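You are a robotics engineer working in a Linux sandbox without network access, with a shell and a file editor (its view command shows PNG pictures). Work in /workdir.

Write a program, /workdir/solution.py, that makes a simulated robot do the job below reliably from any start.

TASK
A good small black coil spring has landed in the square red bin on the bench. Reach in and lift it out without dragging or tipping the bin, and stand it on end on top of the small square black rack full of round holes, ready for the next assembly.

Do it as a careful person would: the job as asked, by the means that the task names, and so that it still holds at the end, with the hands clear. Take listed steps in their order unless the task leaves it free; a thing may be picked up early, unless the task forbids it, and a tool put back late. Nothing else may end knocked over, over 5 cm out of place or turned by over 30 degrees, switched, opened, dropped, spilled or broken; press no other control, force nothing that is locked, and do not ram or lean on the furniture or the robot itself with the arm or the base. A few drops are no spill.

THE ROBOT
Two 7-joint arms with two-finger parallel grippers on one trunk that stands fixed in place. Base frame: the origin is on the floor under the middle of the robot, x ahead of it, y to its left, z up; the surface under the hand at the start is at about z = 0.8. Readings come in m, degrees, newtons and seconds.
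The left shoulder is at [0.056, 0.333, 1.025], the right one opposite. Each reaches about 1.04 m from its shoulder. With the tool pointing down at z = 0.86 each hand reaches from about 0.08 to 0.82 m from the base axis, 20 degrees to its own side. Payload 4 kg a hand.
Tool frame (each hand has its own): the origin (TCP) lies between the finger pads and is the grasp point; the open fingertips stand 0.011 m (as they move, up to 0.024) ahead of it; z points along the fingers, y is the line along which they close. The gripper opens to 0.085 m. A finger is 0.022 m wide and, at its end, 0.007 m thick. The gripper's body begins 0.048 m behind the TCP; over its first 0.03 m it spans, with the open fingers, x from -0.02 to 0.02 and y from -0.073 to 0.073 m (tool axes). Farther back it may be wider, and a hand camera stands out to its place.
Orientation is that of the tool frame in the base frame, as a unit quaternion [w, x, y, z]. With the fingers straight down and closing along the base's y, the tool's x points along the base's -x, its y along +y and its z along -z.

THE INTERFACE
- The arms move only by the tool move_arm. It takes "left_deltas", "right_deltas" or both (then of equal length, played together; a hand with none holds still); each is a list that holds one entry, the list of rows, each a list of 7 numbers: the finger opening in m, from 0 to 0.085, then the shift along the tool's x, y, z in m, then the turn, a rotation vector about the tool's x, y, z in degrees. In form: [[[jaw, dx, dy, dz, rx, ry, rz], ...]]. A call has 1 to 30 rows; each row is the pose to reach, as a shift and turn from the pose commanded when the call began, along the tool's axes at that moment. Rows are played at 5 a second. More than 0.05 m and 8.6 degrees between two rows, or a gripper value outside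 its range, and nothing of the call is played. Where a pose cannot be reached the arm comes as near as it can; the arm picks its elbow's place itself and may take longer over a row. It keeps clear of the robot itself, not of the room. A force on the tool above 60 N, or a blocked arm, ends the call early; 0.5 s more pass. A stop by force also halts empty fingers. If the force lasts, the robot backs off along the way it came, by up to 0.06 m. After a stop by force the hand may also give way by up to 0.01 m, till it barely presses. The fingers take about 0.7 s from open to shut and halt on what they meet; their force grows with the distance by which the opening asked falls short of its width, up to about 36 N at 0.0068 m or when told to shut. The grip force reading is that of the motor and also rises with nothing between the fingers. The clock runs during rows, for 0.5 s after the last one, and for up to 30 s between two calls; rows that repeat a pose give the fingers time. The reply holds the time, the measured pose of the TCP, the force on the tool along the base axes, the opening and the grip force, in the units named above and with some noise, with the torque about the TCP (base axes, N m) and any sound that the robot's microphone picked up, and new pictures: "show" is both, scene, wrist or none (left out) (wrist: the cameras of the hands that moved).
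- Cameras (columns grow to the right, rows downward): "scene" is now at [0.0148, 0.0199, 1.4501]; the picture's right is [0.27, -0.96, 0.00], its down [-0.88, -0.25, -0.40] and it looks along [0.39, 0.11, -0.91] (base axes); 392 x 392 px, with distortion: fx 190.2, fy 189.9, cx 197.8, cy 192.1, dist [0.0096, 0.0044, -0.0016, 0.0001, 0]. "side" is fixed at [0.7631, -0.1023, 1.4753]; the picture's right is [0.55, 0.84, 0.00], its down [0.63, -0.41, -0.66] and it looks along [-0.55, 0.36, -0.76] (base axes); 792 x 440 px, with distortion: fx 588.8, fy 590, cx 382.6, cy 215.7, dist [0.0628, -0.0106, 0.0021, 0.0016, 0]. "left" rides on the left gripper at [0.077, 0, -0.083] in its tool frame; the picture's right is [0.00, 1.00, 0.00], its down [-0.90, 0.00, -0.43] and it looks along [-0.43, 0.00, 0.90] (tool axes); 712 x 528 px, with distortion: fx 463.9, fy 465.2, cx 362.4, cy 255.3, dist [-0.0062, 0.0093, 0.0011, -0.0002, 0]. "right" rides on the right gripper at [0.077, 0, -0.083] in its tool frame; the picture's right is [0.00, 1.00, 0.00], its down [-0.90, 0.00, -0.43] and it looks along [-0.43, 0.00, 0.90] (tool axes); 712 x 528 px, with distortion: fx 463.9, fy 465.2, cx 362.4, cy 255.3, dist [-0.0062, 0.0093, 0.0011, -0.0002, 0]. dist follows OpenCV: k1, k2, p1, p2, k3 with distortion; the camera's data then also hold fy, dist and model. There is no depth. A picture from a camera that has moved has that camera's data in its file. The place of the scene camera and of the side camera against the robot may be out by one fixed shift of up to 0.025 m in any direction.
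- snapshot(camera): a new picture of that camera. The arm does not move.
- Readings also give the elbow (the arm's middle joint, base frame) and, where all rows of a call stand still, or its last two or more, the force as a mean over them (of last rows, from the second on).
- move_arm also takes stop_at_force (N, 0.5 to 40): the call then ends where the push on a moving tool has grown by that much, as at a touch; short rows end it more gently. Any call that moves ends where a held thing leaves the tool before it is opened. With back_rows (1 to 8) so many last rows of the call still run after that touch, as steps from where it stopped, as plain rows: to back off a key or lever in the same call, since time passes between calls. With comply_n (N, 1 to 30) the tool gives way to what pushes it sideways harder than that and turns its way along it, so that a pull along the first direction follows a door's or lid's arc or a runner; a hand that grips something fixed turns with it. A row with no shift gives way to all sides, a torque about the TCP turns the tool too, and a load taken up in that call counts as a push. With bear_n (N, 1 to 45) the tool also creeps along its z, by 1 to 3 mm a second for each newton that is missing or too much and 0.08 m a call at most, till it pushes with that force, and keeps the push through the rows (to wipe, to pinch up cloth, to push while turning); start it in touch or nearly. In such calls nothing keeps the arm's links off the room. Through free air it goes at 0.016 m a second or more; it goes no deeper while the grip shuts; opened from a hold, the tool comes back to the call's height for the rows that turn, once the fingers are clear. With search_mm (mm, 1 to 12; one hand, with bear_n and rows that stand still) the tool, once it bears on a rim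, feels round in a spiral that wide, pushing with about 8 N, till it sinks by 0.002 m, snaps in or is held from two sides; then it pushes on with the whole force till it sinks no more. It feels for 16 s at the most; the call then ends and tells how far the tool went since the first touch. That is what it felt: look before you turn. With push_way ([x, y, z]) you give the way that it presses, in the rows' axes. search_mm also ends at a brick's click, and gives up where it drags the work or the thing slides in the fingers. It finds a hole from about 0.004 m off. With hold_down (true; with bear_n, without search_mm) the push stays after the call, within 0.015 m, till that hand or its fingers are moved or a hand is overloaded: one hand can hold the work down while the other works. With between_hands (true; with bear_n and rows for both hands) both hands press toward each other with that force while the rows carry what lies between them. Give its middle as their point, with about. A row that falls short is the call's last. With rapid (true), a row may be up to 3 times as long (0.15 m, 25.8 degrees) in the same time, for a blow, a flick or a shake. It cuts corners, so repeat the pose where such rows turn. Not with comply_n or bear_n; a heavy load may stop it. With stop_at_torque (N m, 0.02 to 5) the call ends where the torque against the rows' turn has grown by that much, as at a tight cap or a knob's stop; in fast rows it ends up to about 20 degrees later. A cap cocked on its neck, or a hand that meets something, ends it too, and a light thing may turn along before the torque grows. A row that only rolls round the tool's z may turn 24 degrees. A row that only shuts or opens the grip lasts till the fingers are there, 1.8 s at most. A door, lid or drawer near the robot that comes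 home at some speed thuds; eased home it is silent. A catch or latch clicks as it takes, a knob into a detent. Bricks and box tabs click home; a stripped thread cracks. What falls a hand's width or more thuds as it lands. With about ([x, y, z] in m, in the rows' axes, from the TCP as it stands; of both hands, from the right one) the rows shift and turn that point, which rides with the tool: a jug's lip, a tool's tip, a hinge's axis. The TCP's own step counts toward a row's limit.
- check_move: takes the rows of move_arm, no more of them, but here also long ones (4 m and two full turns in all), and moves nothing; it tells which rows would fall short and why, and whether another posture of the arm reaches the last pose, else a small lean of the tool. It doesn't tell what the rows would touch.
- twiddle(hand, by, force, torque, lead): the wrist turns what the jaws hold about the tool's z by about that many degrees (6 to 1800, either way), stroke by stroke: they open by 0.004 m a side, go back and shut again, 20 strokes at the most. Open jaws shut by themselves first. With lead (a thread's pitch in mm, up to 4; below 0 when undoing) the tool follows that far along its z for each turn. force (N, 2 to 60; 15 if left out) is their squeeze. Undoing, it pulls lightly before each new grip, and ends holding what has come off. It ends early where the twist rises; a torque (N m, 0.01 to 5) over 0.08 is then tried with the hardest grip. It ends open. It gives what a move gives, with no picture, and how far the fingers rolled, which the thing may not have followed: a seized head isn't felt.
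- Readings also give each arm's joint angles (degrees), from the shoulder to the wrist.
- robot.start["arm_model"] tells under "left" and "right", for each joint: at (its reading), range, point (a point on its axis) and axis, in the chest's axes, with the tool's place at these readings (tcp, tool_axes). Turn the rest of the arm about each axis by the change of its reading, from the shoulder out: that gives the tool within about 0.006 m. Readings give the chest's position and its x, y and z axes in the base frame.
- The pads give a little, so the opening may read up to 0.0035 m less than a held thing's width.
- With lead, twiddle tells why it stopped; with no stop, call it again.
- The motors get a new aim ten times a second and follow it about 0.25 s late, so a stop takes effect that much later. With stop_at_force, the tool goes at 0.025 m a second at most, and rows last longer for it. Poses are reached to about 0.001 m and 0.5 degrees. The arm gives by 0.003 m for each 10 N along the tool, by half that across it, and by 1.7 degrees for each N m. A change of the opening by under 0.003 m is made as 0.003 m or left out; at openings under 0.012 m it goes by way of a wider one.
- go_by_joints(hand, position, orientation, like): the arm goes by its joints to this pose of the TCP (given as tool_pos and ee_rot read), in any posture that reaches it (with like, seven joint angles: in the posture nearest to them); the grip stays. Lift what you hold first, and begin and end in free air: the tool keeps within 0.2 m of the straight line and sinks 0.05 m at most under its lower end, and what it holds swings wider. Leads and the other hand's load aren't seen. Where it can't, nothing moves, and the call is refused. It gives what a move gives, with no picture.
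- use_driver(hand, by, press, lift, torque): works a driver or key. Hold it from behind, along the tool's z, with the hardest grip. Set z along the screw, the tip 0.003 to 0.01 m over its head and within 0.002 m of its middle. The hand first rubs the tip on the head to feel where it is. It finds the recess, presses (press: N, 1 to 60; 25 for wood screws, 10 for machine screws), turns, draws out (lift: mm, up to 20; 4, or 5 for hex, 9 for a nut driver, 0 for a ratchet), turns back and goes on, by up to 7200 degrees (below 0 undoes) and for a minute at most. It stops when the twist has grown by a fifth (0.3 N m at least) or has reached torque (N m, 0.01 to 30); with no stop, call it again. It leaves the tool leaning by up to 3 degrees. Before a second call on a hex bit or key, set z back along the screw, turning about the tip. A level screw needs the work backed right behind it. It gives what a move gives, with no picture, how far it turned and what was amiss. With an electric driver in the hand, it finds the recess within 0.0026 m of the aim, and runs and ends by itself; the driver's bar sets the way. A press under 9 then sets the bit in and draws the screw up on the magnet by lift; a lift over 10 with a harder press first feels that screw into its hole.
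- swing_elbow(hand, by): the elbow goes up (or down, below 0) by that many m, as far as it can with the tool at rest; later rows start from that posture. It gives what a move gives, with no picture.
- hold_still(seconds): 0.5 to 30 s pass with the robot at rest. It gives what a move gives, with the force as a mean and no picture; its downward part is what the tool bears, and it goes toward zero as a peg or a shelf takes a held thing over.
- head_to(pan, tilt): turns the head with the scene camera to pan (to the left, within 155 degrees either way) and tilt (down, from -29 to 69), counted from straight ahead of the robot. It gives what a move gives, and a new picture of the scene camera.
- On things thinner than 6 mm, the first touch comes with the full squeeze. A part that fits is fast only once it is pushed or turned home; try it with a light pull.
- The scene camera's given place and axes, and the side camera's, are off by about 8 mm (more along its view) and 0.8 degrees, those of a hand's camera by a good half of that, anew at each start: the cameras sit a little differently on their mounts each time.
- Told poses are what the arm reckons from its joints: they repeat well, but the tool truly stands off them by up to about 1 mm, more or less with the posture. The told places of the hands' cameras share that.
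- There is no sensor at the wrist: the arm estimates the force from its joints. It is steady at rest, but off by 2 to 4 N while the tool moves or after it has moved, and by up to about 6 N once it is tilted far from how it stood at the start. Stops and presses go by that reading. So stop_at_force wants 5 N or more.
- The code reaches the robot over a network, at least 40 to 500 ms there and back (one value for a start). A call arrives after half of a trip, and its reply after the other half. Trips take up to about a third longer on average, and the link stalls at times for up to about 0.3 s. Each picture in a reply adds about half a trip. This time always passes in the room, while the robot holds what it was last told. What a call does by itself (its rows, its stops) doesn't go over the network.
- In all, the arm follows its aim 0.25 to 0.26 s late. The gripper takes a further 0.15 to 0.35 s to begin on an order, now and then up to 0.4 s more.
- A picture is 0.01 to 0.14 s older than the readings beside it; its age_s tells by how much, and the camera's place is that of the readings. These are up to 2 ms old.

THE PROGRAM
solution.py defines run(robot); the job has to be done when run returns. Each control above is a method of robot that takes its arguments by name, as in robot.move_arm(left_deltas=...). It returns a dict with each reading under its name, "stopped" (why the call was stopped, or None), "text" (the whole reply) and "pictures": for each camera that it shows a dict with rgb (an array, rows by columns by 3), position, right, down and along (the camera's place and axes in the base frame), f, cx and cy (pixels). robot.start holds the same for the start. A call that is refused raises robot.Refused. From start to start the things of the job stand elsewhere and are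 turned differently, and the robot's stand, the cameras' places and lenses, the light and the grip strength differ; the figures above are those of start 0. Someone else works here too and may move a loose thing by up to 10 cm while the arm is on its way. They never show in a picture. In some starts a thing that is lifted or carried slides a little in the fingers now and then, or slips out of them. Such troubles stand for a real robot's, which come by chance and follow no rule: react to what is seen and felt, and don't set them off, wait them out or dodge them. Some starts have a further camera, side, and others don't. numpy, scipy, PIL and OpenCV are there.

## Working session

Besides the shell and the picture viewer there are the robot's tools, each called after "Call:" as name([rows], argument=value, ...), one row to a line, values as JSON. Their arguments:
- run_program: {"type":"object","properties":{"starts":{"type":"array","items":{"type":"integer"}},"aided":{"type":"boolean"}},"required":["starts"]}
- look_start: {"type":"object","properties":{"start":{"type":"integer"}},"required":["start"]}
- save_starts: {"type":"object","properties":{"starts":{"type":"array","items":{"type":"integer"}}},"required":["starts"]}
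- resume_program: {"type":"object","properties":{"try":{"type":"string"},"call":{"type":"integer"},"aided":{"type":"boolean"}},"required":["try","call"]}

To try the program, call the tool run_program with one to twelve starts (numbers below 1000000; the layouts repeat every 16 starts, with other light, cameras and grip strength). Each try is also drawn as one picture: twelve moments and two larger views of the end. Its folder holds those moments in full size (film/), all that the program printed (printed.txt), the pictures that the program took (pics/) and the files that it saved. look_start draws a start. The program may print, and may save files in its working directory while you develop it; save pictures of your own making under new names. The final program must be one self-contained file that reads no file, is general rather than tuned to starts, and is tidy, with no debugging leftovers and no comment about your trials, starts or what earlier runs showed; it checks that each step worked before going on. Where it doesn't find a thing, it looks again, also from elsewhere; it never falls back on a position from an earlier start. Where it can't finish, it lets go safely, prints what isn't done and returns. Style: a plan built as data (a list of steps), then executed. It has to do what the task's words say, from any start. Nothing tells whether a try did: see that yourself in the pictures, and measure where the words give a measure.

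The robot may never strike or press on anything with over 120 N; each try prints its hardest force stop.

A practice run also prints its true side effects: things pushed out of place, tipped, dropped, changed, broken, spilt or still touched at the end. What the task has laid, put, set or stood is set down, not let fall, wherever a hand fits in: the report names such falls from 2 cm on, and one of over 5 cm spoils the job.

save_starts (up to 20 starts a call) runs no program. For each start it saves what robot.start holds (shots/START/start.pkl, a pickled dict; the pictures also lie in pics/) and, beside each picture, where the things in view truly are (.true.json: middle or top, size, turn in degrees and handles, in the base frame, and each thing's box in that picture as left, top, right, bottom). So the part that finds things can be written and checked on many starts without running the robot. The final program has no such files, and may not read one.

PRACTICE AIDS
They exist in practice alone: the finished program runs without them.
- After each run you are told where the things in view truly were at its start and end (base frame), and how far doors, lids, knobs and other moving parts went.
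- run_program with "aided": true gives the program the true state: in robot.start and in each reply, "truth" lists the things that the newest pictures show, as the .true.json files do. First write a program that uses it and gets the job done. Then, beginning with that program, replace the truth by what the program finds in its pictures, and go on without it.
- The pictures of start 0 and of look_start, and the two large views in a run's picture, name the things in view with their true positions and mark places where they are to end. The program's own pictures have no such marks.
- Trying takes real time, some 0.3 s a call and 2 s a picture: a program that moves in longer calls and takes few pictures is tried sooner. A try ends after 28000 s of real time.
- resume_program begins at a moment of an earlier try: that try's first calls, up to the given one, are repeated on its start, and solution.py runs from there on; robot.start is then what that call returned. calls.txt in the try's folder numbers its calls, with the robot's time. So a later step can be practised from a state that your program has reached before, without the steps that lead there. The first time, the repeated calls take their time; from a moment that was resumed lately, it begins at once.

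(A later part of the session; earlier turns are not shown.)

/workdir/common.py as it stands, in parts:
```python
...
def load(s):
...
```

View /workdir/runs/025_start111/film.png

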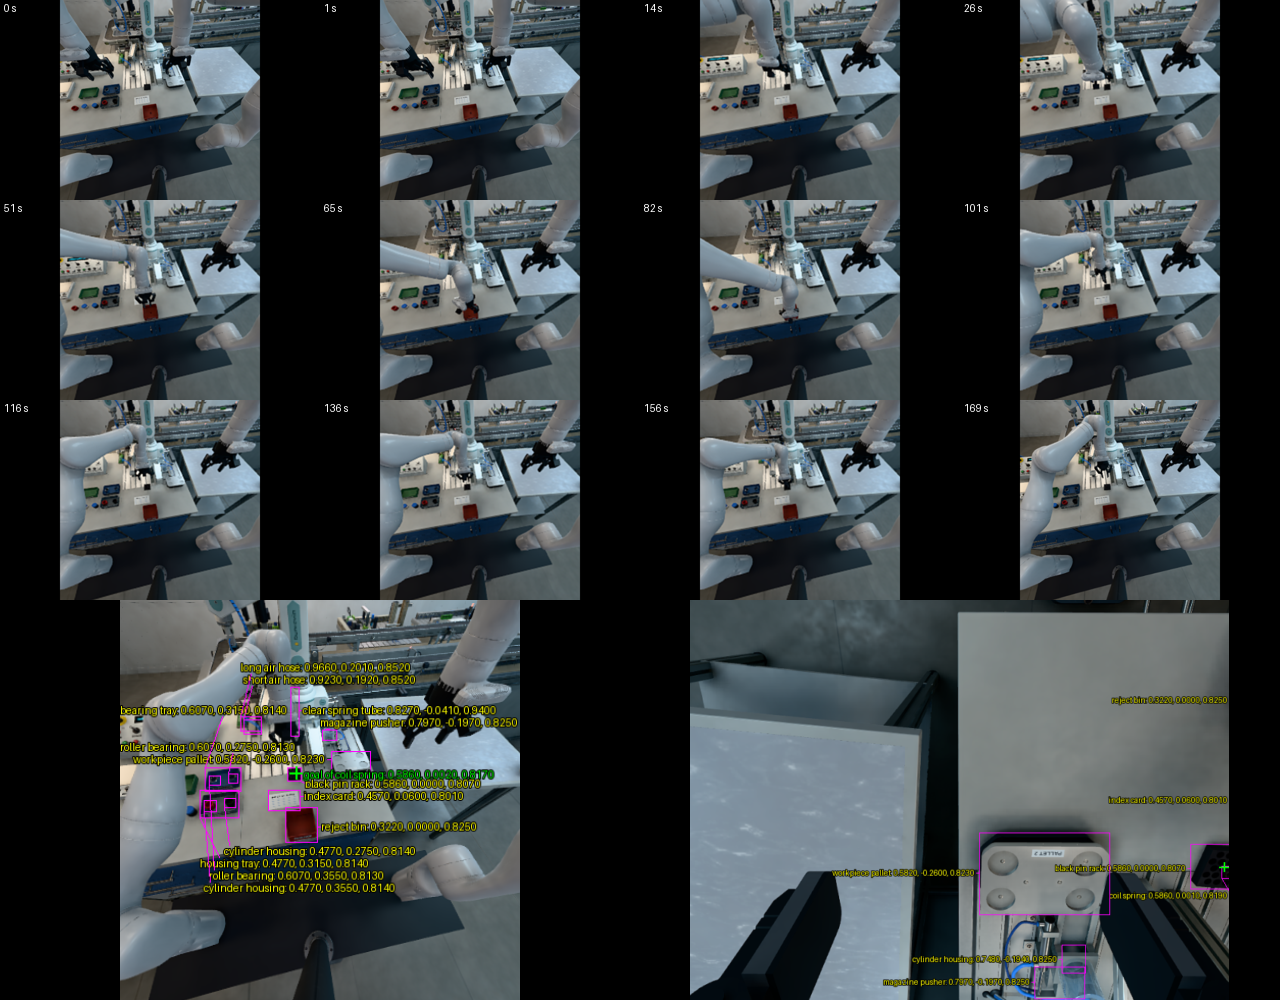

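```bash
cd /workdir && sed -n 760,1317p solution.py
```

```text
    def obstacles(self):
        return np.vstack([self.clutter, bin_walls(self.bin)])

    def edges_beside(self, spring):
        """Points on the bin and, unless `spring` is on top of it, on the rack."""
        rack = grid(self.rack.top, RACK_HALF, 0.0044, self.rack.yaw).reshape(-1, 3)
        return np.vstack([bin_walls(self.bin), rack[:0] if self.on_rack(spring.centre) else rack])

    def on_rack(self, point):
        return self.rack.covers(point, RACK_HALF)

    def ground(self, point):
        """The point on the rack, the bin's floor or the bench under `point`."""
        rise = RACK_HEIGHT if self.on_rack(point) else BIN_FLOOR if self.bin.covers(point, BIN_OUTER) else 0
        return at_height(point, self.bench + rise)

    def behind_bin(self, eye, point):
        """Whether a wall of the bin stands between `eye` and a spring at `point`."""
        at_rim = point + (eye - point) * (self.bin.top[2] - point[2]) / (eye[2] - point[2])
        outward = np.abs(self.bin.local(np.linspace(point, at_rim, 12)[3:])[:, :2]).max(1)
        return bool(((outward > BIN_INNER - 0.005) & (outward < BIN_OUTER + 0.005)).any())

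    def cue(self, view, point):
        """`view` with the picture in which a spring at `point` would stand out."""
        return view, oddness(view, self.rack) if self.on_rack(point) else darkness(view, point)

    def work_with(self, arm):
        """Raise `arm` and get the other one out of its way."""
        if arm is not self.arm:
            self.arm = arm
            self.other_arm.park()
            arm.move(replace(arm.pose, position=at_height(arm.pose.position, HIGH)))
            arm.unwind()

    def travel(self, goal):
        """Go to `goal` by the shortest way that keeps clear of everything known."""
        arm, start = self.arm, self.arm.pose
        opening, walls = round(arm.read("width"), 3), bin_walls(self.bin)
        aside = turn("z", heading(goal.position - start.position))[:, 1]
        routes = [(0.0, [goal])]
        for rise in (0, 0.02, 0.07, 0.15):
            routes.append((0.002 + rise * 0.04, [start.shifted(UP * rise), goal.shifted(UP * rise), goal]))
            for share, swerve in itertools.product((0.65, 0.3), (0, 0.05, -0.05, 0.1, -0.1)):
                via = start.toward(goal, share).position + UP * rise + aside * swerve
                routes.append((0.001 + rise * 0.05 + abs(swerve) * 0.03, [replace(goal, position=via), goal]))

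        def squeeze(poses, points, enough):
            rooms = [clearance(pose, opening, points) for pose in poses]
            wanted = min(rooms[0], rooms[-1], enough)
            return max(wanted - min(rooms), 0) if min(rooms) > min(wanted - 0.002, 0.006) else np.inf

        def tightness(route):
            poses = [start] + stepped([start, *route], 0.012, 10)
            if arm.reaches(start) and not all(map(arm.reaches, poses)):
                return np.inf
            return 2 * squeeze(poses, walls, 0.01) + squeeze(poses, self.clutter, 0.022)

        _, route = cheapest(routes, tightness)
        if route is None:
            raise Setback("there is no clear way for the hand")
        arrived = arm.move(*route, step=0.015, guard=12) if self.held else arm.move(*route)
        self.check_hold()
        if not arrived or norm(arm.pose.position - goal.position) > 0.01:
            arm.move(arm.pose.toward(start, 0.1).shifted(UP * 0.01), step=0.01)
            raise Setback("the hand did not get through")

    def look_at(self, target, yaw, slant, height):
        """A picture of `target` from about the given viewpoint, as near to it as the hand can go."""
        for _ in range(30):
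            pose = viewpoint(target, self.arm.sign * yaw, slant, height)
            if not self.arm.reaches(pose):
                slant += 1.5
            elif clearance(pose, round(self.arm.jaw, 3), self.obstacles) < 0.025:
                height += 0.01
            else:
                self.travel(pose)
                return self.arm.look()
        raise Setback("the hand camera cannot get to where it has to look")

    def back_out(self):
        """Draw the fingers back along their length, to above the rim of the bin."""
        pose = self.arm.pose
        below = self.bench + BIN_HEIGHT + 0.015 - lowest(pose, finger_outline(0.0))
        if below > 0:
            self.arm.move(pose.backed(below / -pose.axes[2, 2]), step=0.01)

    def check_hold(self):
        if self.held and self.arm.read("width") < 0.6 * SPRING_LENGTH:
            self.spring, self.held = Spring(self.arm.pose.to_base(self.held.centre), UP), None
            raise Setback("the spring has slipped out of the fingers", find_spring)


# ---------------------------------------------------------------- choosing how to take it and put it down

def in_reach(arm, pose):
    return arm.reaches(pose) and arm.reaches(pose.backed(HOVER))


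def crowding(pose, opening, obstacles, enough, least):
    """By how much the hand's room on its way in to `pose` falls short of `enough`; endless below `least`."""
    room = enough
    for distance in np.linspace(0, HOVER, 5):
        room = min(room, clearance(pose.backed(distance), opening, obstacles))
        if room < least:
            return np.inf
    return enough - room


def grasps(job):
    """Costs, poses and openings with which the pads would close on the standing spring."""
    spring = job.spring
    for angle, pitch, roll in itertools.product(range(-75, 241, 15), (0, 8, -8, 15, -15, 21, -22, -30), (0, 6, -6)):
        pose = Pose(spring.centre, job.bin.yaw + job.arm.sign * angle, pitch, roll)
        awkward = abs(angle) * 1e-5 + abs(pitch - job.pitch) * 1.2e-4 + abs(roll) * 2e-4
        along = turn("z", pose.yaw)[:, 0]
        for opening in (RELEASE, RELEASE - 0.008):
            under = lowest(pose, finger_outline(opening)[:2]) - spring.foot
            for shift in (0, 0.003, -0.003, 0.006, -0.006):
                moved = pose.shifted(along * shift - pose.axes[:, 2] * (under - TIP_GAP) / pose.axes[2, 2])
                x, _, z = (spring.centre - moved.position) @ pose.axes
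                bite = min(TIP_Z - z, FINGER_HALF - abs(x) - 0.002, 0.003)
                if bite > 0.0005:
                    yield awkward + abs(x) * 0.15 - opening * 0.35 - bite, (moved, opening)


def plan_grasp(job):
    """The pose and the opening with which to take the spring, or None."""
    arm, edges = job.arm, job.edges_beside(job.spring)

    def surcharge(grasp):
        pose, opening = grasp
        if not in_reach(arm, pose) or clearance(pose, SPRING_LENGTH, edges) < 0:
            return np.inf
        return (2 * crowding(pose, opening, edges, 0.0045, 0.002)
                + 0.3 * crowding(pose, opening, job.clutter, 0.02, 0.002)
                + 0.003 * job.behind_bin(pose.to_base(CAMERA_AT), job.spring.centre))

    return cheapest(grasps(job), surcharge, lambda grasp: arm.can_follow(grasp[0].backed(HOVER), grasp[0]))[1]


def strokes(job):
    """Strokes of the shut fingertips on top of the spring that slide it if it stands, and tip it on end if it lies.

    Each is a cost, a heading, the hand's turn against that, the fingertips' lead, and their path, forward and up.
    """
    if job.spring.standing:
        for angle, lead in itertools.product(range(0, 360, 90), np.arange(0, 0.0101, 0.002)):
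            yield lead / 2, job.bin.yaw + angle, 0, lead, np.array([(0, -0.0005), (0.015 - lead / 2, -0.0005)])
        return
    for purchase in (0.0045, 0.003, 0.0015):
        edge = np.array([-purchase, 0.0135])    # where the fingertips' rear edge bears, from the edge that it tips over
        arc = np.array([edge @ turn("z", angle)[:2, :2] for angle in np.linspace(0, 50, 7)]) - edge - (0, 0.0018)
        for end, skew, crosswise in itertools.product((0, 180), (0, 12, -12, 25, -25, 40, -40), TIP_SIDES):
            cost = abs(skew) * 4e-4 + crosswise * 2e-5 + (0.0045 - purchase) * 3
            lead = SPRING_LENGTH / 2 - purchase + TIP_SIDES[crosswise]
            yield cost, heading(job.spring.axis) + end + skew, crosswise, lead, arc


def plan_nudge(job):
    """The pose and the shifts from there of the stroke that best takes the spring into the open, or None."""
    arm, spring = job.arm, job.spring
    obstacles = np.vstack([job.edges_beside(spring), job.clutter])
    on_top = at_height(spring.centre, 2 * spring.centre[2] - spring.foot + TIP_Z)

    def hemmed_in(point):
        if job.on_rack(spring.centre):
            return norm(point - job.rack.top)
        return np.exp(-np.linalg.norm(obstacles - point, axis=1) / 0.01).sum() + 1

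    def options():
        for cost, angle, crosswise, lead, path in strokes(job):
            way, aside, _ = turn("z", angle).T
            cost += 0.02 * hemmed_in(spring.centre + way * 0.01) / hemmed_in(spring.centre)
            for shift, flip in itertools.product(np.arange(-0.01, 0.0101, 0.001), (0, 180)):
                overlap = TIP_SIDES[90 - crosswise] - abs(shift)
                yaw = arm.sign * ((arm.sign * (angle + crosswise + flip) + 100) % 360 - 100)
                pose = Pose(on_top + way * lead + aside * shift, yaw)
                if spring.standing or overlap > 0.0005:
                    yield cost + abs(shift) / 2 + max(0.004 - overlap, 0) + abs(yaw) * 1e-5, (pose, path @ (way, UP))

    def surcharge(nudge):
        pose, path = nudge
        if not in_reach(arm, pose):
            return np.inf
        return sum(crowding(end, 0.0, obstacles, 0.003, 0.001) for end in (pose, pose.shifted(path[-1])))

    return cheapest(options(), surcharge, lambda nudge: arm.can_follow(nudge[0].backed(HOVER), nudge[0]))[1]


def plan_standing(job, arm, held, spot, allowed=lambda pose: True):
    """The cost and the pose with which `arm` best stands the held spring near `spot`."""
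    obstacles = job.obstacles
    shifts = [np.zeros(3)] + [turn("z", angle)[:, 0] * 0.008 for angle in range(0, 360, 45)]

    def options():
        for yaw, pitch in itertools.product(range(-70, 241, 10), range(-33, 22, 3)):
            pose = Pose(np.zeros(3), arm.sign * yaw, pitch)
            spring = Spring(pose.to_base(held.centre), pose.axes @ held.axis)
            low = min(spring.foot, lowest(pose, finger_outline(2 * SPRING_RADIUS)[:2]))
            if spring.lean < 25:
                cost = spring.lean * 6e-4 + 0.03 * (spring.lean > 11) + abs(yaw) * 2e-5
                for shift in shifts:
                    yield cost + norm(shift) * 0.6, pose.shifted(spot + shift - at_height(spring.centre, low))

    def surcharge(pose):
        if not in_reach(arm, pose):
            return np.inf
        return crowding(pose, RELEASE, obstacles, 0.025, 0.004) + 0.25 * max(arm.stretch(pose.backed(HOVER)) - 0.7, 0)

    return cheapest(options(), surcharge, allowed)


# ---------------------------------------------------------------- looking closer

def look_into_bin(job, yaw):
    """A picture from right above the bin, whose place it brings up to date."""
    for height in (0.22, 0.22, 0.3, 0.22):
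        aim = job.bin_floor
        view = job.look_at(aim, yaw, 6, height)
        found = find_bin(view, job.bench, aim, 0.14)
        if found:
            job.bin = found
            job.clutter = job.clutter[~found.covers(job.clutter, BIN_OUTER + 0.015)]
            if norm(job.bin_floor - aim) < 0.015:
                return view
    raise Setback("the bin is not where it was", sight_bin)


def track_rack(job, view):
    """Bring the rack's place up to date from `view`, else from other viewpoints; gives the picture that showed it."""
    before = job.rack
    others = (job.look_at(before.top, *outlook) for outlook in ((0, 25, 0.2), (-25, 35, 0.28), (25, 35, 0.3)))
    for view in itertools.chain([view], others):
        for half in (0.02, 0.13):
            found = find_rack(view, job.bench, before.top, half, [before])
            if found:
                job.rack = found
                return view
        job.back_out()
    raise Setback("the rack is not where it was")


def examine(job, spring, view):
    """The spring as fitted to `view` and to two close pictures from different sides; fewer pictures count for less."""
    arm, looks = job.arm, [job.cue(view, spring.centre)]
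    poses = [viewpoint(spring.centre, arm.sign * yaw, slant, height)
             for slant, height in ((25, 0.17), (10, 0.19), (40, 0.22)) for yaw in (0, 90, 180, -60, 45, 135, -25)]
    usable = (pose for pose in poses if arm.reaches(pose) and clearance(pose, WIDE_OPEN, job.obstacles) > 0.015
              and not job.behind_bin(pose.to_base(CAMERA_AT), spring.centre) and arm.can_follow(pose))
    for pose in itertools.islice(usable, 2):
        job.travel(pose)
        looks.append(job.cue(arm.look(), spring.centre))
    spring = likeliest(fit_spring(looks, spring.centre, job.ground(spring.centre)[2], job.bin))
    return replace(spring, match=spring.match - 0.1 * (3 - len(looks)))


def sightings(job):
    """Each likely spring with its picture: in the bin, on the rack or on the bench, nearest its last place first.

    After a search that missed it, the viewpoints are different ones.
    """
    def in_bin():
        view = look_into_bin(job, yaw)
        return view, springs_in(job.cue(view, job.bin_floor), job.bin, job.bin_floor, BIN_INNER - 0.006, job.bin.yaw)

    def on_rack():
        view = track_rack(job, job.look_at(job.rack.top, yaw, 20, 0.2))
        return view, springs_in(job.cue(view, job.rack.top), job.bin, job.rack.top, RACK_HALF - 0.004, job.rack.yaw)

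    def on_bench(place):
        try:
            view = job.look_at(place, yaw, 12, 0.26)
        except Setback:
            return None, []
        return view, springs_in((view, darkness(view, place)), job.bin, place, 0.11,
                                possible=lambda point: job.ground(point)[2] == job.bench)

    last, farthest = at_height(job.spring.centre, job.bench), max(job.rack.top[0], job.bin.top[0]) + 0.07
    yaw, shift = ((0, 0.0), (25, 0.06), (-25, -0.06))[job.misses % 3]
    around = np.array([-0.16, 0.0, 0.16]) + shift
    searches = [(norm(job.bin_floor - last) - BIN_OUTER, in_bin), (norm(job.rack.top - last) - RACK_HALF, on_rack)]
    for x, y in itertools.product(np.unique(np.clip(last[0] + around, 0.3, farthest)), last[1] + around):
        place = np.array([x, y, job.bench])
        searches.append((norm(place - last) + 0.01, partial(on_bench, place)))
    for _, search in sorted(searches, key=lambda entry: entry[0]):
        view, found = search()
        yield from ((spring, view) for spring in found[:2] if spring.match > LIKELY)


def confirm_spring(job):
    """Check that the spring is still in place, if the hand camera can tell; the shaded rack is too dark for that."""
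    spring = job.spring
    if job.unmoved or job.on_rack(spring.centre):
        return
    view = job.arm.look()
    if view.shows(spring.centre) and not job.behind_bin(view.eye, spring.centre):
        seen, _ = fit_spring([job.cue(view, spring.centre)], spring.centre, spring.foot, job.bin)
        if seen.match < LIKELY or norm(seen.centre - spring.centre) > 0.004:
            raise Setback("the spring is no longer where it was seen")


def confirm_rack(job):
    """Check that the rack is still under the spring."""
    before, pose = job.rack, job.arm.pose
    track_rack(job, job.arm.look())
    if norm(job.rack.top - before.top) > 0.006 or norm(job.arm.pose.position - pose.position) > 0.002:
        raise Setback("the rack is no longer where it was seen")


# ---------------------------------------------------------------- handling the spring

def touch_down(job):
    """From above the goal, lower the hand till something bears it there."""
    arm, heights = job.arm, [np.inf]
    arm.move(job.goal.shifted(UP * 0.01), step=0.005, guard=8)
    while len(heights) < 4:
        job.check_hold()
        stopped = not arm.move(job.goal.shifted(UP * -0.008), step=0.0008, guard=5)
        job.check_hold()
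        heights.append(arm.pose.position[2] - job.goal.position[2])
        if not stopped or heights[-1] < -0.005:
            raise Setback("nothing bears the hand where it should")
        if heights[-1] < 0.002 or (heights[-1] < 0.012 and heights[-2] - heights[-1] < 0.001):
            return
    raise Setback("the hand meets something on the way down")


def let_go(job):
    arm = job.arm
    arm.move(arm.pose.shifted(UP * 0.0008))
    job.spring = Spring(arm.pose.to_base(job.held.centre), UP)
    job.held = None
    if arm.grip(RELEASE) < RELEASE - 0.005:
        raise Setback("the fingers did not open")
    arm.move(arm.pose.backed(HOVER), step=0.008)


def carry_to(job, spot):
    """Take the held spring to just above `spot`, ready to be stood there."""
    arm = job.arm
    job.back_out()
    job.check_hold()
    _, job.goal = plan_standing(job, arm, job.held, spot, lambda pose: arm.can_follow(pose.backed(HOVER), pose))
    if job.goal is None:
        raise Setback("the hand has no room to set the spring down")
    job.travel(job.goal.backed(HOVER))


def nudge_spring(job):
    """Set the shut fingertips lightly on the spring, and slide it into the open or tip it on end."""
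    arm, nudge = job.arm, plan_nudge(job)
    if not nudge:
        raise Setback("the fingers cannot get at the spring")
    job.goal, path = nudge
    arm.grip(0.0)
    job.travel(job.goal.backed(HOVER))
    touch_down(job)
    arm.move(*map(arm.pose.shifted, path), step=0.003)
    arm.move(arm.pose.shifted(UP * 0.006), step=0.002)
    job.back_out()


# ---------------------------------------------------------------- the steps

def sight_bin(job):
    for view in overviews(job.robot):
        found = find_bin(view, job.bench, (0.5, 0), 0.45)
        if found:
            job.bin, job.spring = found, Spring(found.top, UP)
            return
    job.arm = None
    for arm in job.arms:
        arm.park()
    raise Setback("the red bin is not in sight")


def sight_rack(job):
    for lead in rack_leads(job.robot):
        job.work_with(min(job.arms, key=lambda arm: norm(arm.shoulder - lead)))
        view = job.look_at(at_height(lead, job.bench + 0.04), 0, 33, 0.31)
        job.rack = find_rack(view, job.bench, lead, 0.1)
        if job.rack:
            return
    raise Setback("the black rack is not in sight")


def survey(job):
    """From several sides: how the hand camera sits, just where the rack is, and what stands around it."""
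    arm = job.arm
    arm.grip(WIDE_OPEN)
    outlooks = [(-27, 36, 0.31), (-14, 34, 0.31), (0, 33, 0.31), (11, 33, 0.31), (24, 35, 0.31),
                (6, 23, 0.34), (-7, 42, 0.29)]
    views = [job.look_at(at_height(job.rack.top, job.bench + 0.04), *outlook) for outlook in outlooks]
    arm.mount = calibrate(views)
    views = [View(view.picture, arm.mount, view.pose, view.opening) for view in views]
    rack = find_rack(views[2], job.bench, job.rack.top, 0.03)
    rack, match = fit_rack(views, rack, free_height=True) if rack else (None, 0)
    if match < 0.6:
        raise Setback("the pictures of the rack do not agree")
    if abs(rack.top[2] - RACK_HEIGHT - job.bench) > 0.004:
        job.bench = rack.top[2] - RACK_HEIGHT
    job.rack, _ = fit_rack(views, Square(at_height(rack.top, job.bench + RACK_HEIGHT), rack.yaw))
    clutter = map_obstacles(views, job.bench, job.rack.top)
    job.clutter = clutter[~job.rack.covers(clutter, 0.02)]


def choose_hand(job):
    """Change to the other hand if it has clearly more room at the rack, and note the lean that it needs there."""
    upright = Spring(np.array([0, 0, TIP_Z - TIP_GAP]), np.array([0, 0, 1.0]))
    (own, pose), (other, other_pose) = (plan_standing(job, arm, upright, job.rack.top)
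                                        for arm in (job.arm, job.other_arm))
    if other < own - 0.005:
        job.work_with(job.other_arm)
        survey(job)
        pose = other_pose
    job.pitch = pose.pitch if pose else 0.0


def find_spring(job):
    """Search till the spring is seen in the bin, on the rack or for sure; else settle for what resembles it most."""
    job.back_out()
    job.arm.grip(WIDE_OPEN)
    found = []
    for spring, view in sightings(job):
        if not (spring.standing and spring.match > 0.85 and job.bin.covers(spring.centre, BIN_INNER)):
            spring = examine(job, spring, view)
        if spring.match > LIKELY and all(norm(spring.centre - decoy) > 0.005 for decoy in job.decoys):
            found.append(spring)
            if spring.match > SURE or job.ground(spring.centre)[2] > job.bench:
                break
    if not found:
        job.misses += 1
        raise Setback("the spring is not in sight")
    spring = likeliest(found)
    job.unmoved = job.spring.match > 0 and norm(spring.centre - job.spring.centre) < 0.002
    job.spring = spring


def choose_grip(job):
    """Find a grip on the standing spring; while it lies or is hemmed in, nudge it."""
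    for _ in range(8):
        grasp = job.spring.standing and plan_grasp(job)
        if grasp:
            job.goal, job.opening = grasp
            return
        job.bin_before = job.bin_before or job.bin
        if norm(job.bin.top - job.bin_before.top) > 0.008 and job.bin.covers(job.spring.centre, BIN_OUTER):
            raise Setback("nudging the spring any more would drag the bin")
        nudge_spring(job)
        find_spring(job)
    raise Setback("the spring will not stand where the fingers have room")


def reach_for_spring(job):
    arm = job.arm
    arm.grip(job.opening)
    job.travel(job.goal.backed(HOVER))
    confirm_spring(job)
    if not arm.move(job.goal, step=0.005, guard=8):
        if arm.pose.position[2] > job.goal.position[2] + 0.003:
            raise Setback("the fingers met something on the way in")
        arm.move(arm.pose.backed(0.001))
    confirm_spring(job)


def grip_spring(job):
    arm, spring = job.arm, job.spring
    width = arm.grip(0.0)
    if not 1.5 * SPRING_RADIUS < width < 2.4 * SPRING_RADIUS:
        arm.grip(job.opening)
        if job.unmoved and spring.match < SURE:
            job.decoys.append(spring.centre)
        raise Setback("the fingers did not close across the spring")
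    job.held = Spring(arm.pose.to_tool(spring.centre) * (1, 0, 1), turn("y", arm.pose.pitch)[:, 2])


def lift_spring(job):
    lifted = job.arm.move(job.goal.backed(HOVER), step=0.008)
    job.check_hold()
    if not lifted:
        raise Setback("the hand was stopped on its way up", lift_spring)


def carry_spring(job):
    carry_to(job, job.rack.top)
    confirm_rack(job)


def stand_spring(job):
    touch_down(job)
    confirm_rack(job)


def check_result(job):
    """With the hand drawn clear, see that the spring stands well within the rack's top."""
    def in_place(spring):
        return spring.standing and spring.match > LIKELY and job.rack.covers(spring.centre, RACK_HALF - SPRING_RADIUS)

    looks = []
    for slant, height in ((30, 0.18), (8, 0.2)):
        looks.append(job.cue(track_rack(job, job.look_at(job.rack.top, 0, slant, height)), job.rack.top))
    if not in_place(likeliest(fit_spring(looks, job.spring.centre, job.rack.top[2], job.bin))):
        find_spring(job)
        if not in_place(job.spring):
            raise Setback("the spring does not stand on the rack", choose_grip)


def give_up(job):
    """Put the spring back in the bin if it is still held, and lift the hand clear."""
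    safely = suppress(Setback, job.robot.Refused)
    with safely:
        if job.held:
            carry_to(job, job.bin_floor)
            touch_down(job)
    with safely:
        if job.held:
            let_go(job)
    with safely:
        if job.arm:
            job.back_out()


# What is to be done, the function that does it, the step to go on from if it fails, and how often it may fail.
Step = namedtuple("Step", "name action fallback retries")
PLAN = [
    Step("find the red bin", sight_bin, sight_bin, 2),
    Step("find the black rack", sight_rack, sight_rack, 2),
    Step("survey the rack and its surroundings", survey, sight_rack, 4),
    Step("choose the hand", choose_hand, sight_rack, 3),
    Step("find the spring", find_spring, find_spring, 3),
    Step("choose a grip", choose_grip, find_spring, 5),
    Step("reach for the spring", reach_for_spring, find_spring, 8),
    Step("grip the spring", grip_spring, find_spring, 6),
    Step("lift the spring out", lift_spring, find_spring, 8),
    Step("carry the spring to the rack", carry_spring, carry_spring, 10),
    Step("stand the spring on the rack", stand_spring, carry_spring, 5),
    Step("let go of the spring", let_go, find_spring, 2),
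    Step("check the result", check_result, find_spring, 4),
]


def run(robot):
    job, index, failures = Job(robot), 0, Counter()
    actions = [step.action for step in PLAN]
    while index < len(PLAN):
        step = PLAN[index]
        try:
            step.action(job)
            index += 1
        except (Setback, robot.Refused) as setback:
            print(f"Could not {step.name}: {setback}.")
            index = actions.index(getattr(setback, "resume", None) or step.fallback)
            failures[step.name] += 1
            if failures[step.name] > step.retries:
                give_up(job)
                print("Giving up. Not done: " + "; ".join(left.name for left in PLAN[index:]) + ".")
                return
    print("The spring stands on the rack.")
```

```bash
cd /workdir && cat > dev/final_sheet.py <<'EOF'
import glob, json, re, sys, numpy as np, cv2
ENDS = {100:(0.557,0.065),101:(0.397,-0.129),102:(0.507,-0.057),103:(0.418,0.207),104:(0.72,0.024),105:(0.436,0.186),106:(0.488,0.067),107:(0.502,-0.051),
108:(0.703,-0.052),109:(0.637,0.1),110:(0.558,0.174),111:(0.586,0.001),112:(0.489,0.194),113:(0.529,0.046),114:(0.473,-0.11),115:(0.691,0.015)}
def crop(png, p, half, size):
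    im = cv2.imread(png); c = json.load(open(png[:-4]+'.json'))
    d = np.array(p)-np.array(c['position'])
    z = d@np.array(c['along']); u = c['cx']+c['f']*(d@np.array(c['right']))/z; v = c['cy']+c['f']*(d@np.array(c['down']))/z
    r = max(int(c['f']*half/z), 8)
    t = cv2.getRectSubPix(im, (2*r, 2*r), (float(u), float(v)))
    t = cv2.resize(t, (size, size), interpolation=cv2.INTER_CUBIC).astype(np.float32)
    t = (255*np.clip(t/ max(np.percentile(t, 70)*1.6, 40), 0, 1)**0.7).astype(np.uint8)
    return t
tiles = []
for s, xy in ENDS.items():
    run = glob.glob(f'runs/02[45]_start{s}')[0]
    pics = sorted(p for p in glob.glob(run+'/pics/*.png') if re.search('left|right', p))
    t = crop(pics[-2], (*xy, 0.817), 0.045, 320)
    cv2.putText(t, str(s), (6, 24), 0, 0.8, (0,255,255), 2); tiles.append(t)
cv2.imwrite('dev/final16.png', np.vstack([np.hstack(tiles[i:i+4]) for i in range(0,16,4)]))
run = 'runs/025_start111/pics/'
tiles = []
for n in ('063','070','073','077','088','092'):
    t = cv2.resize(cv2.imread(run+n+'_left.png'), (534,396)); t = (255*(t/255.)**0.6).astype(np.uint8)
    cv2.putText(t, n, (6, 24), 0, 0.8, (0,255,255), 2); tiles.append(t)
cv2.imwrite('dev/slip111.png', np.vstack([np.hstack(tiles[:3]), np.hstack(tiles[3:])]))
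EOF
python dev/final_sheet.py && for d in runs/02[45]_start*; do cmp -s $d/solution.py solution.py || echo DIFF $d; done; echo checked
```

```text
checked
```

View /workdir/dev/final16.png

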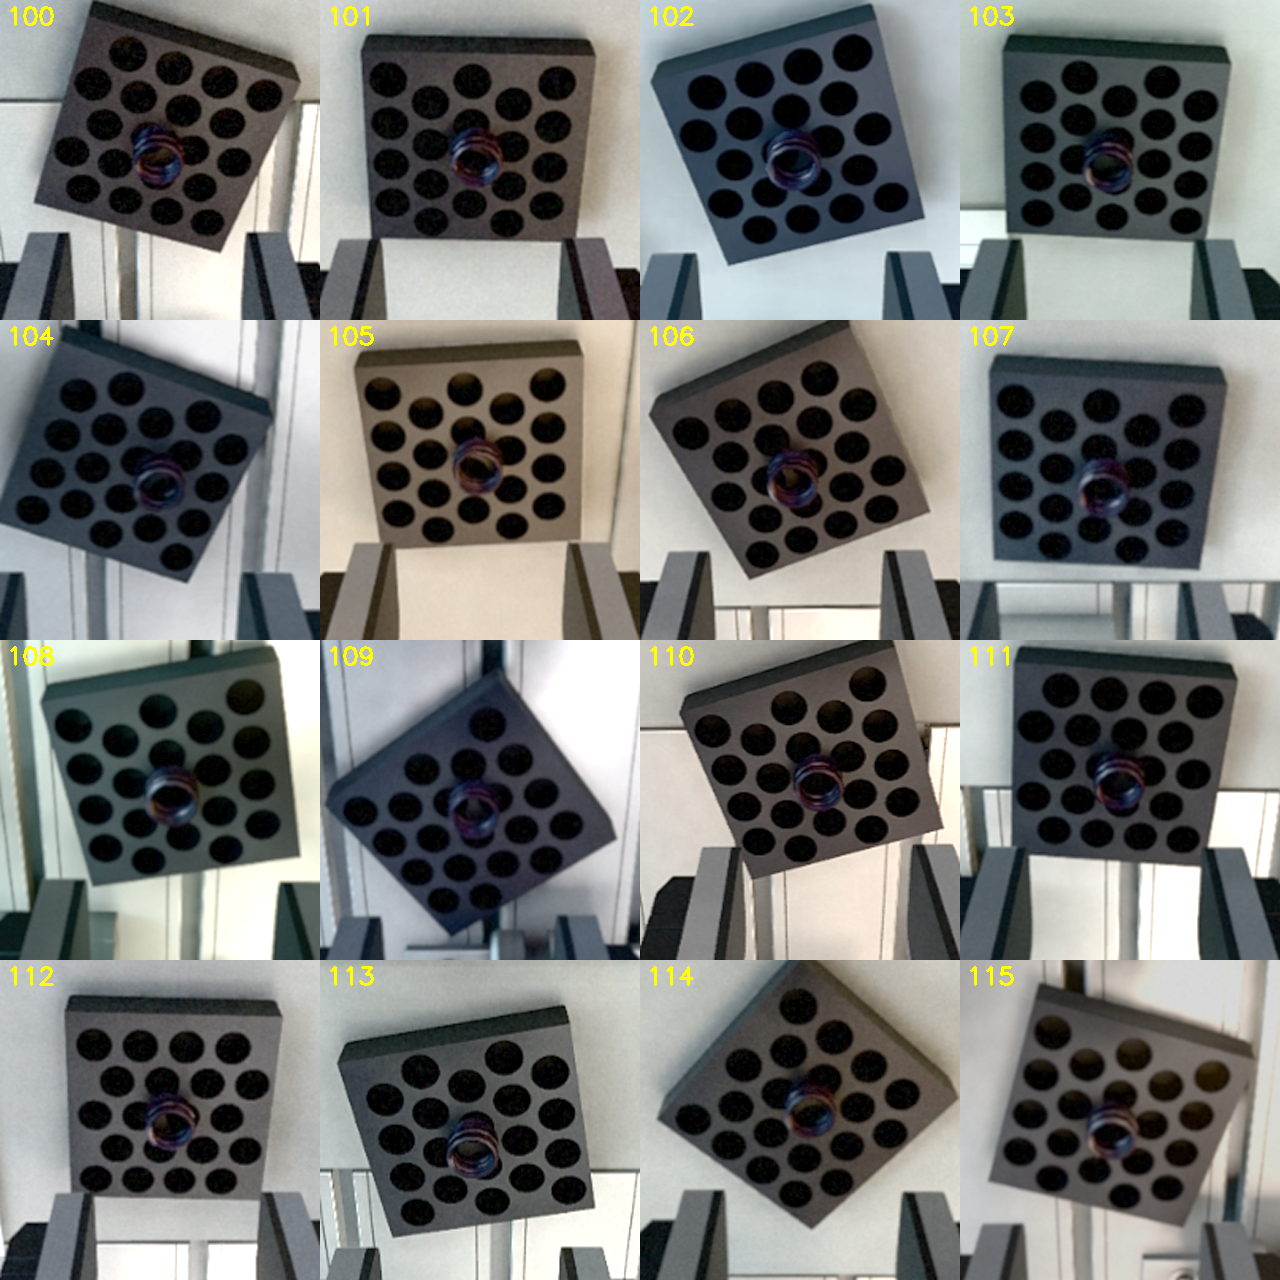

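View /workdir/dev/slip111.png

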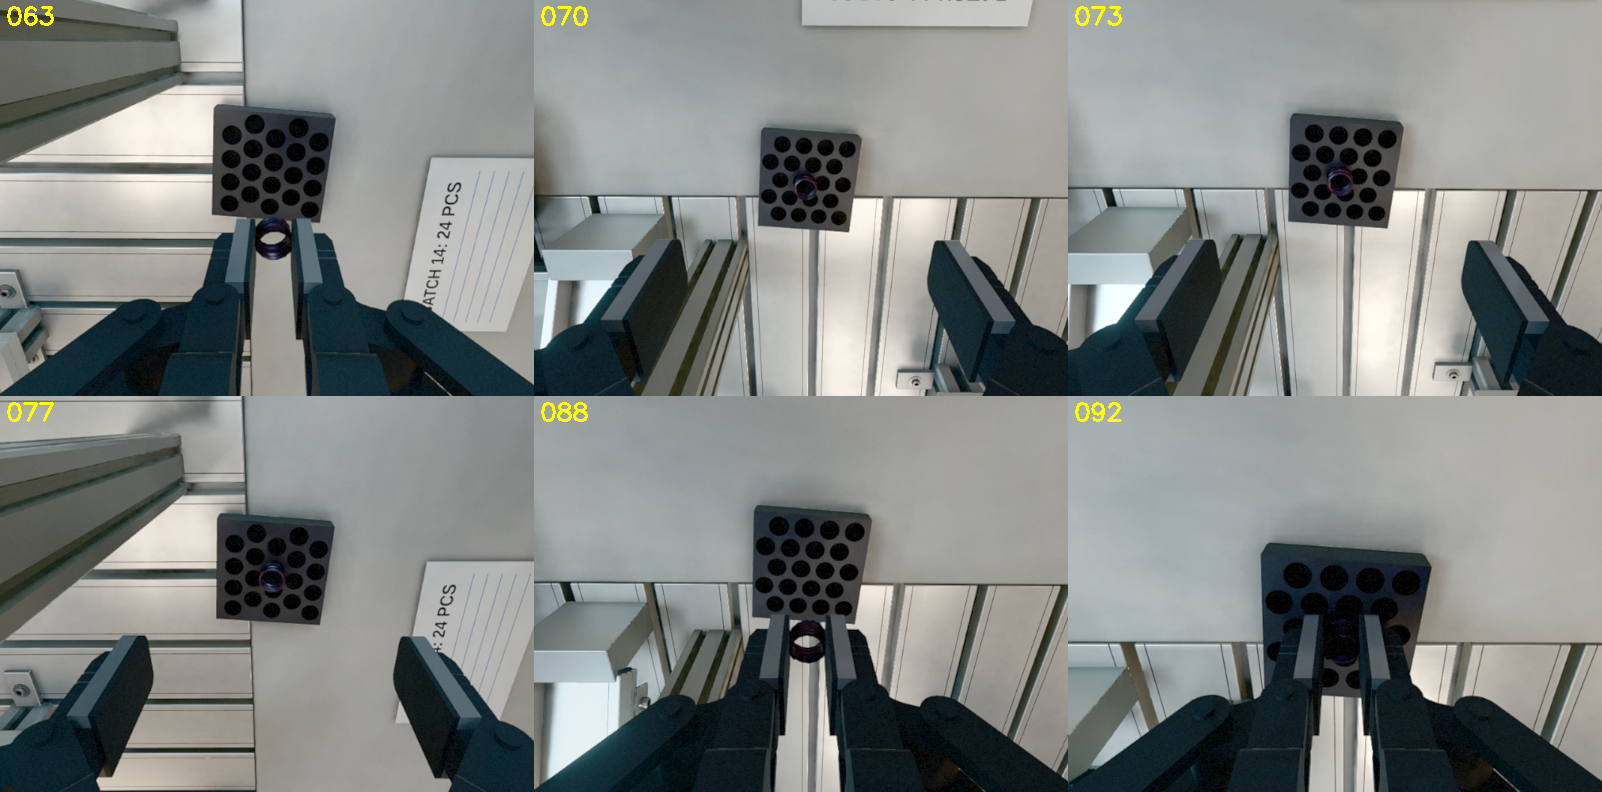

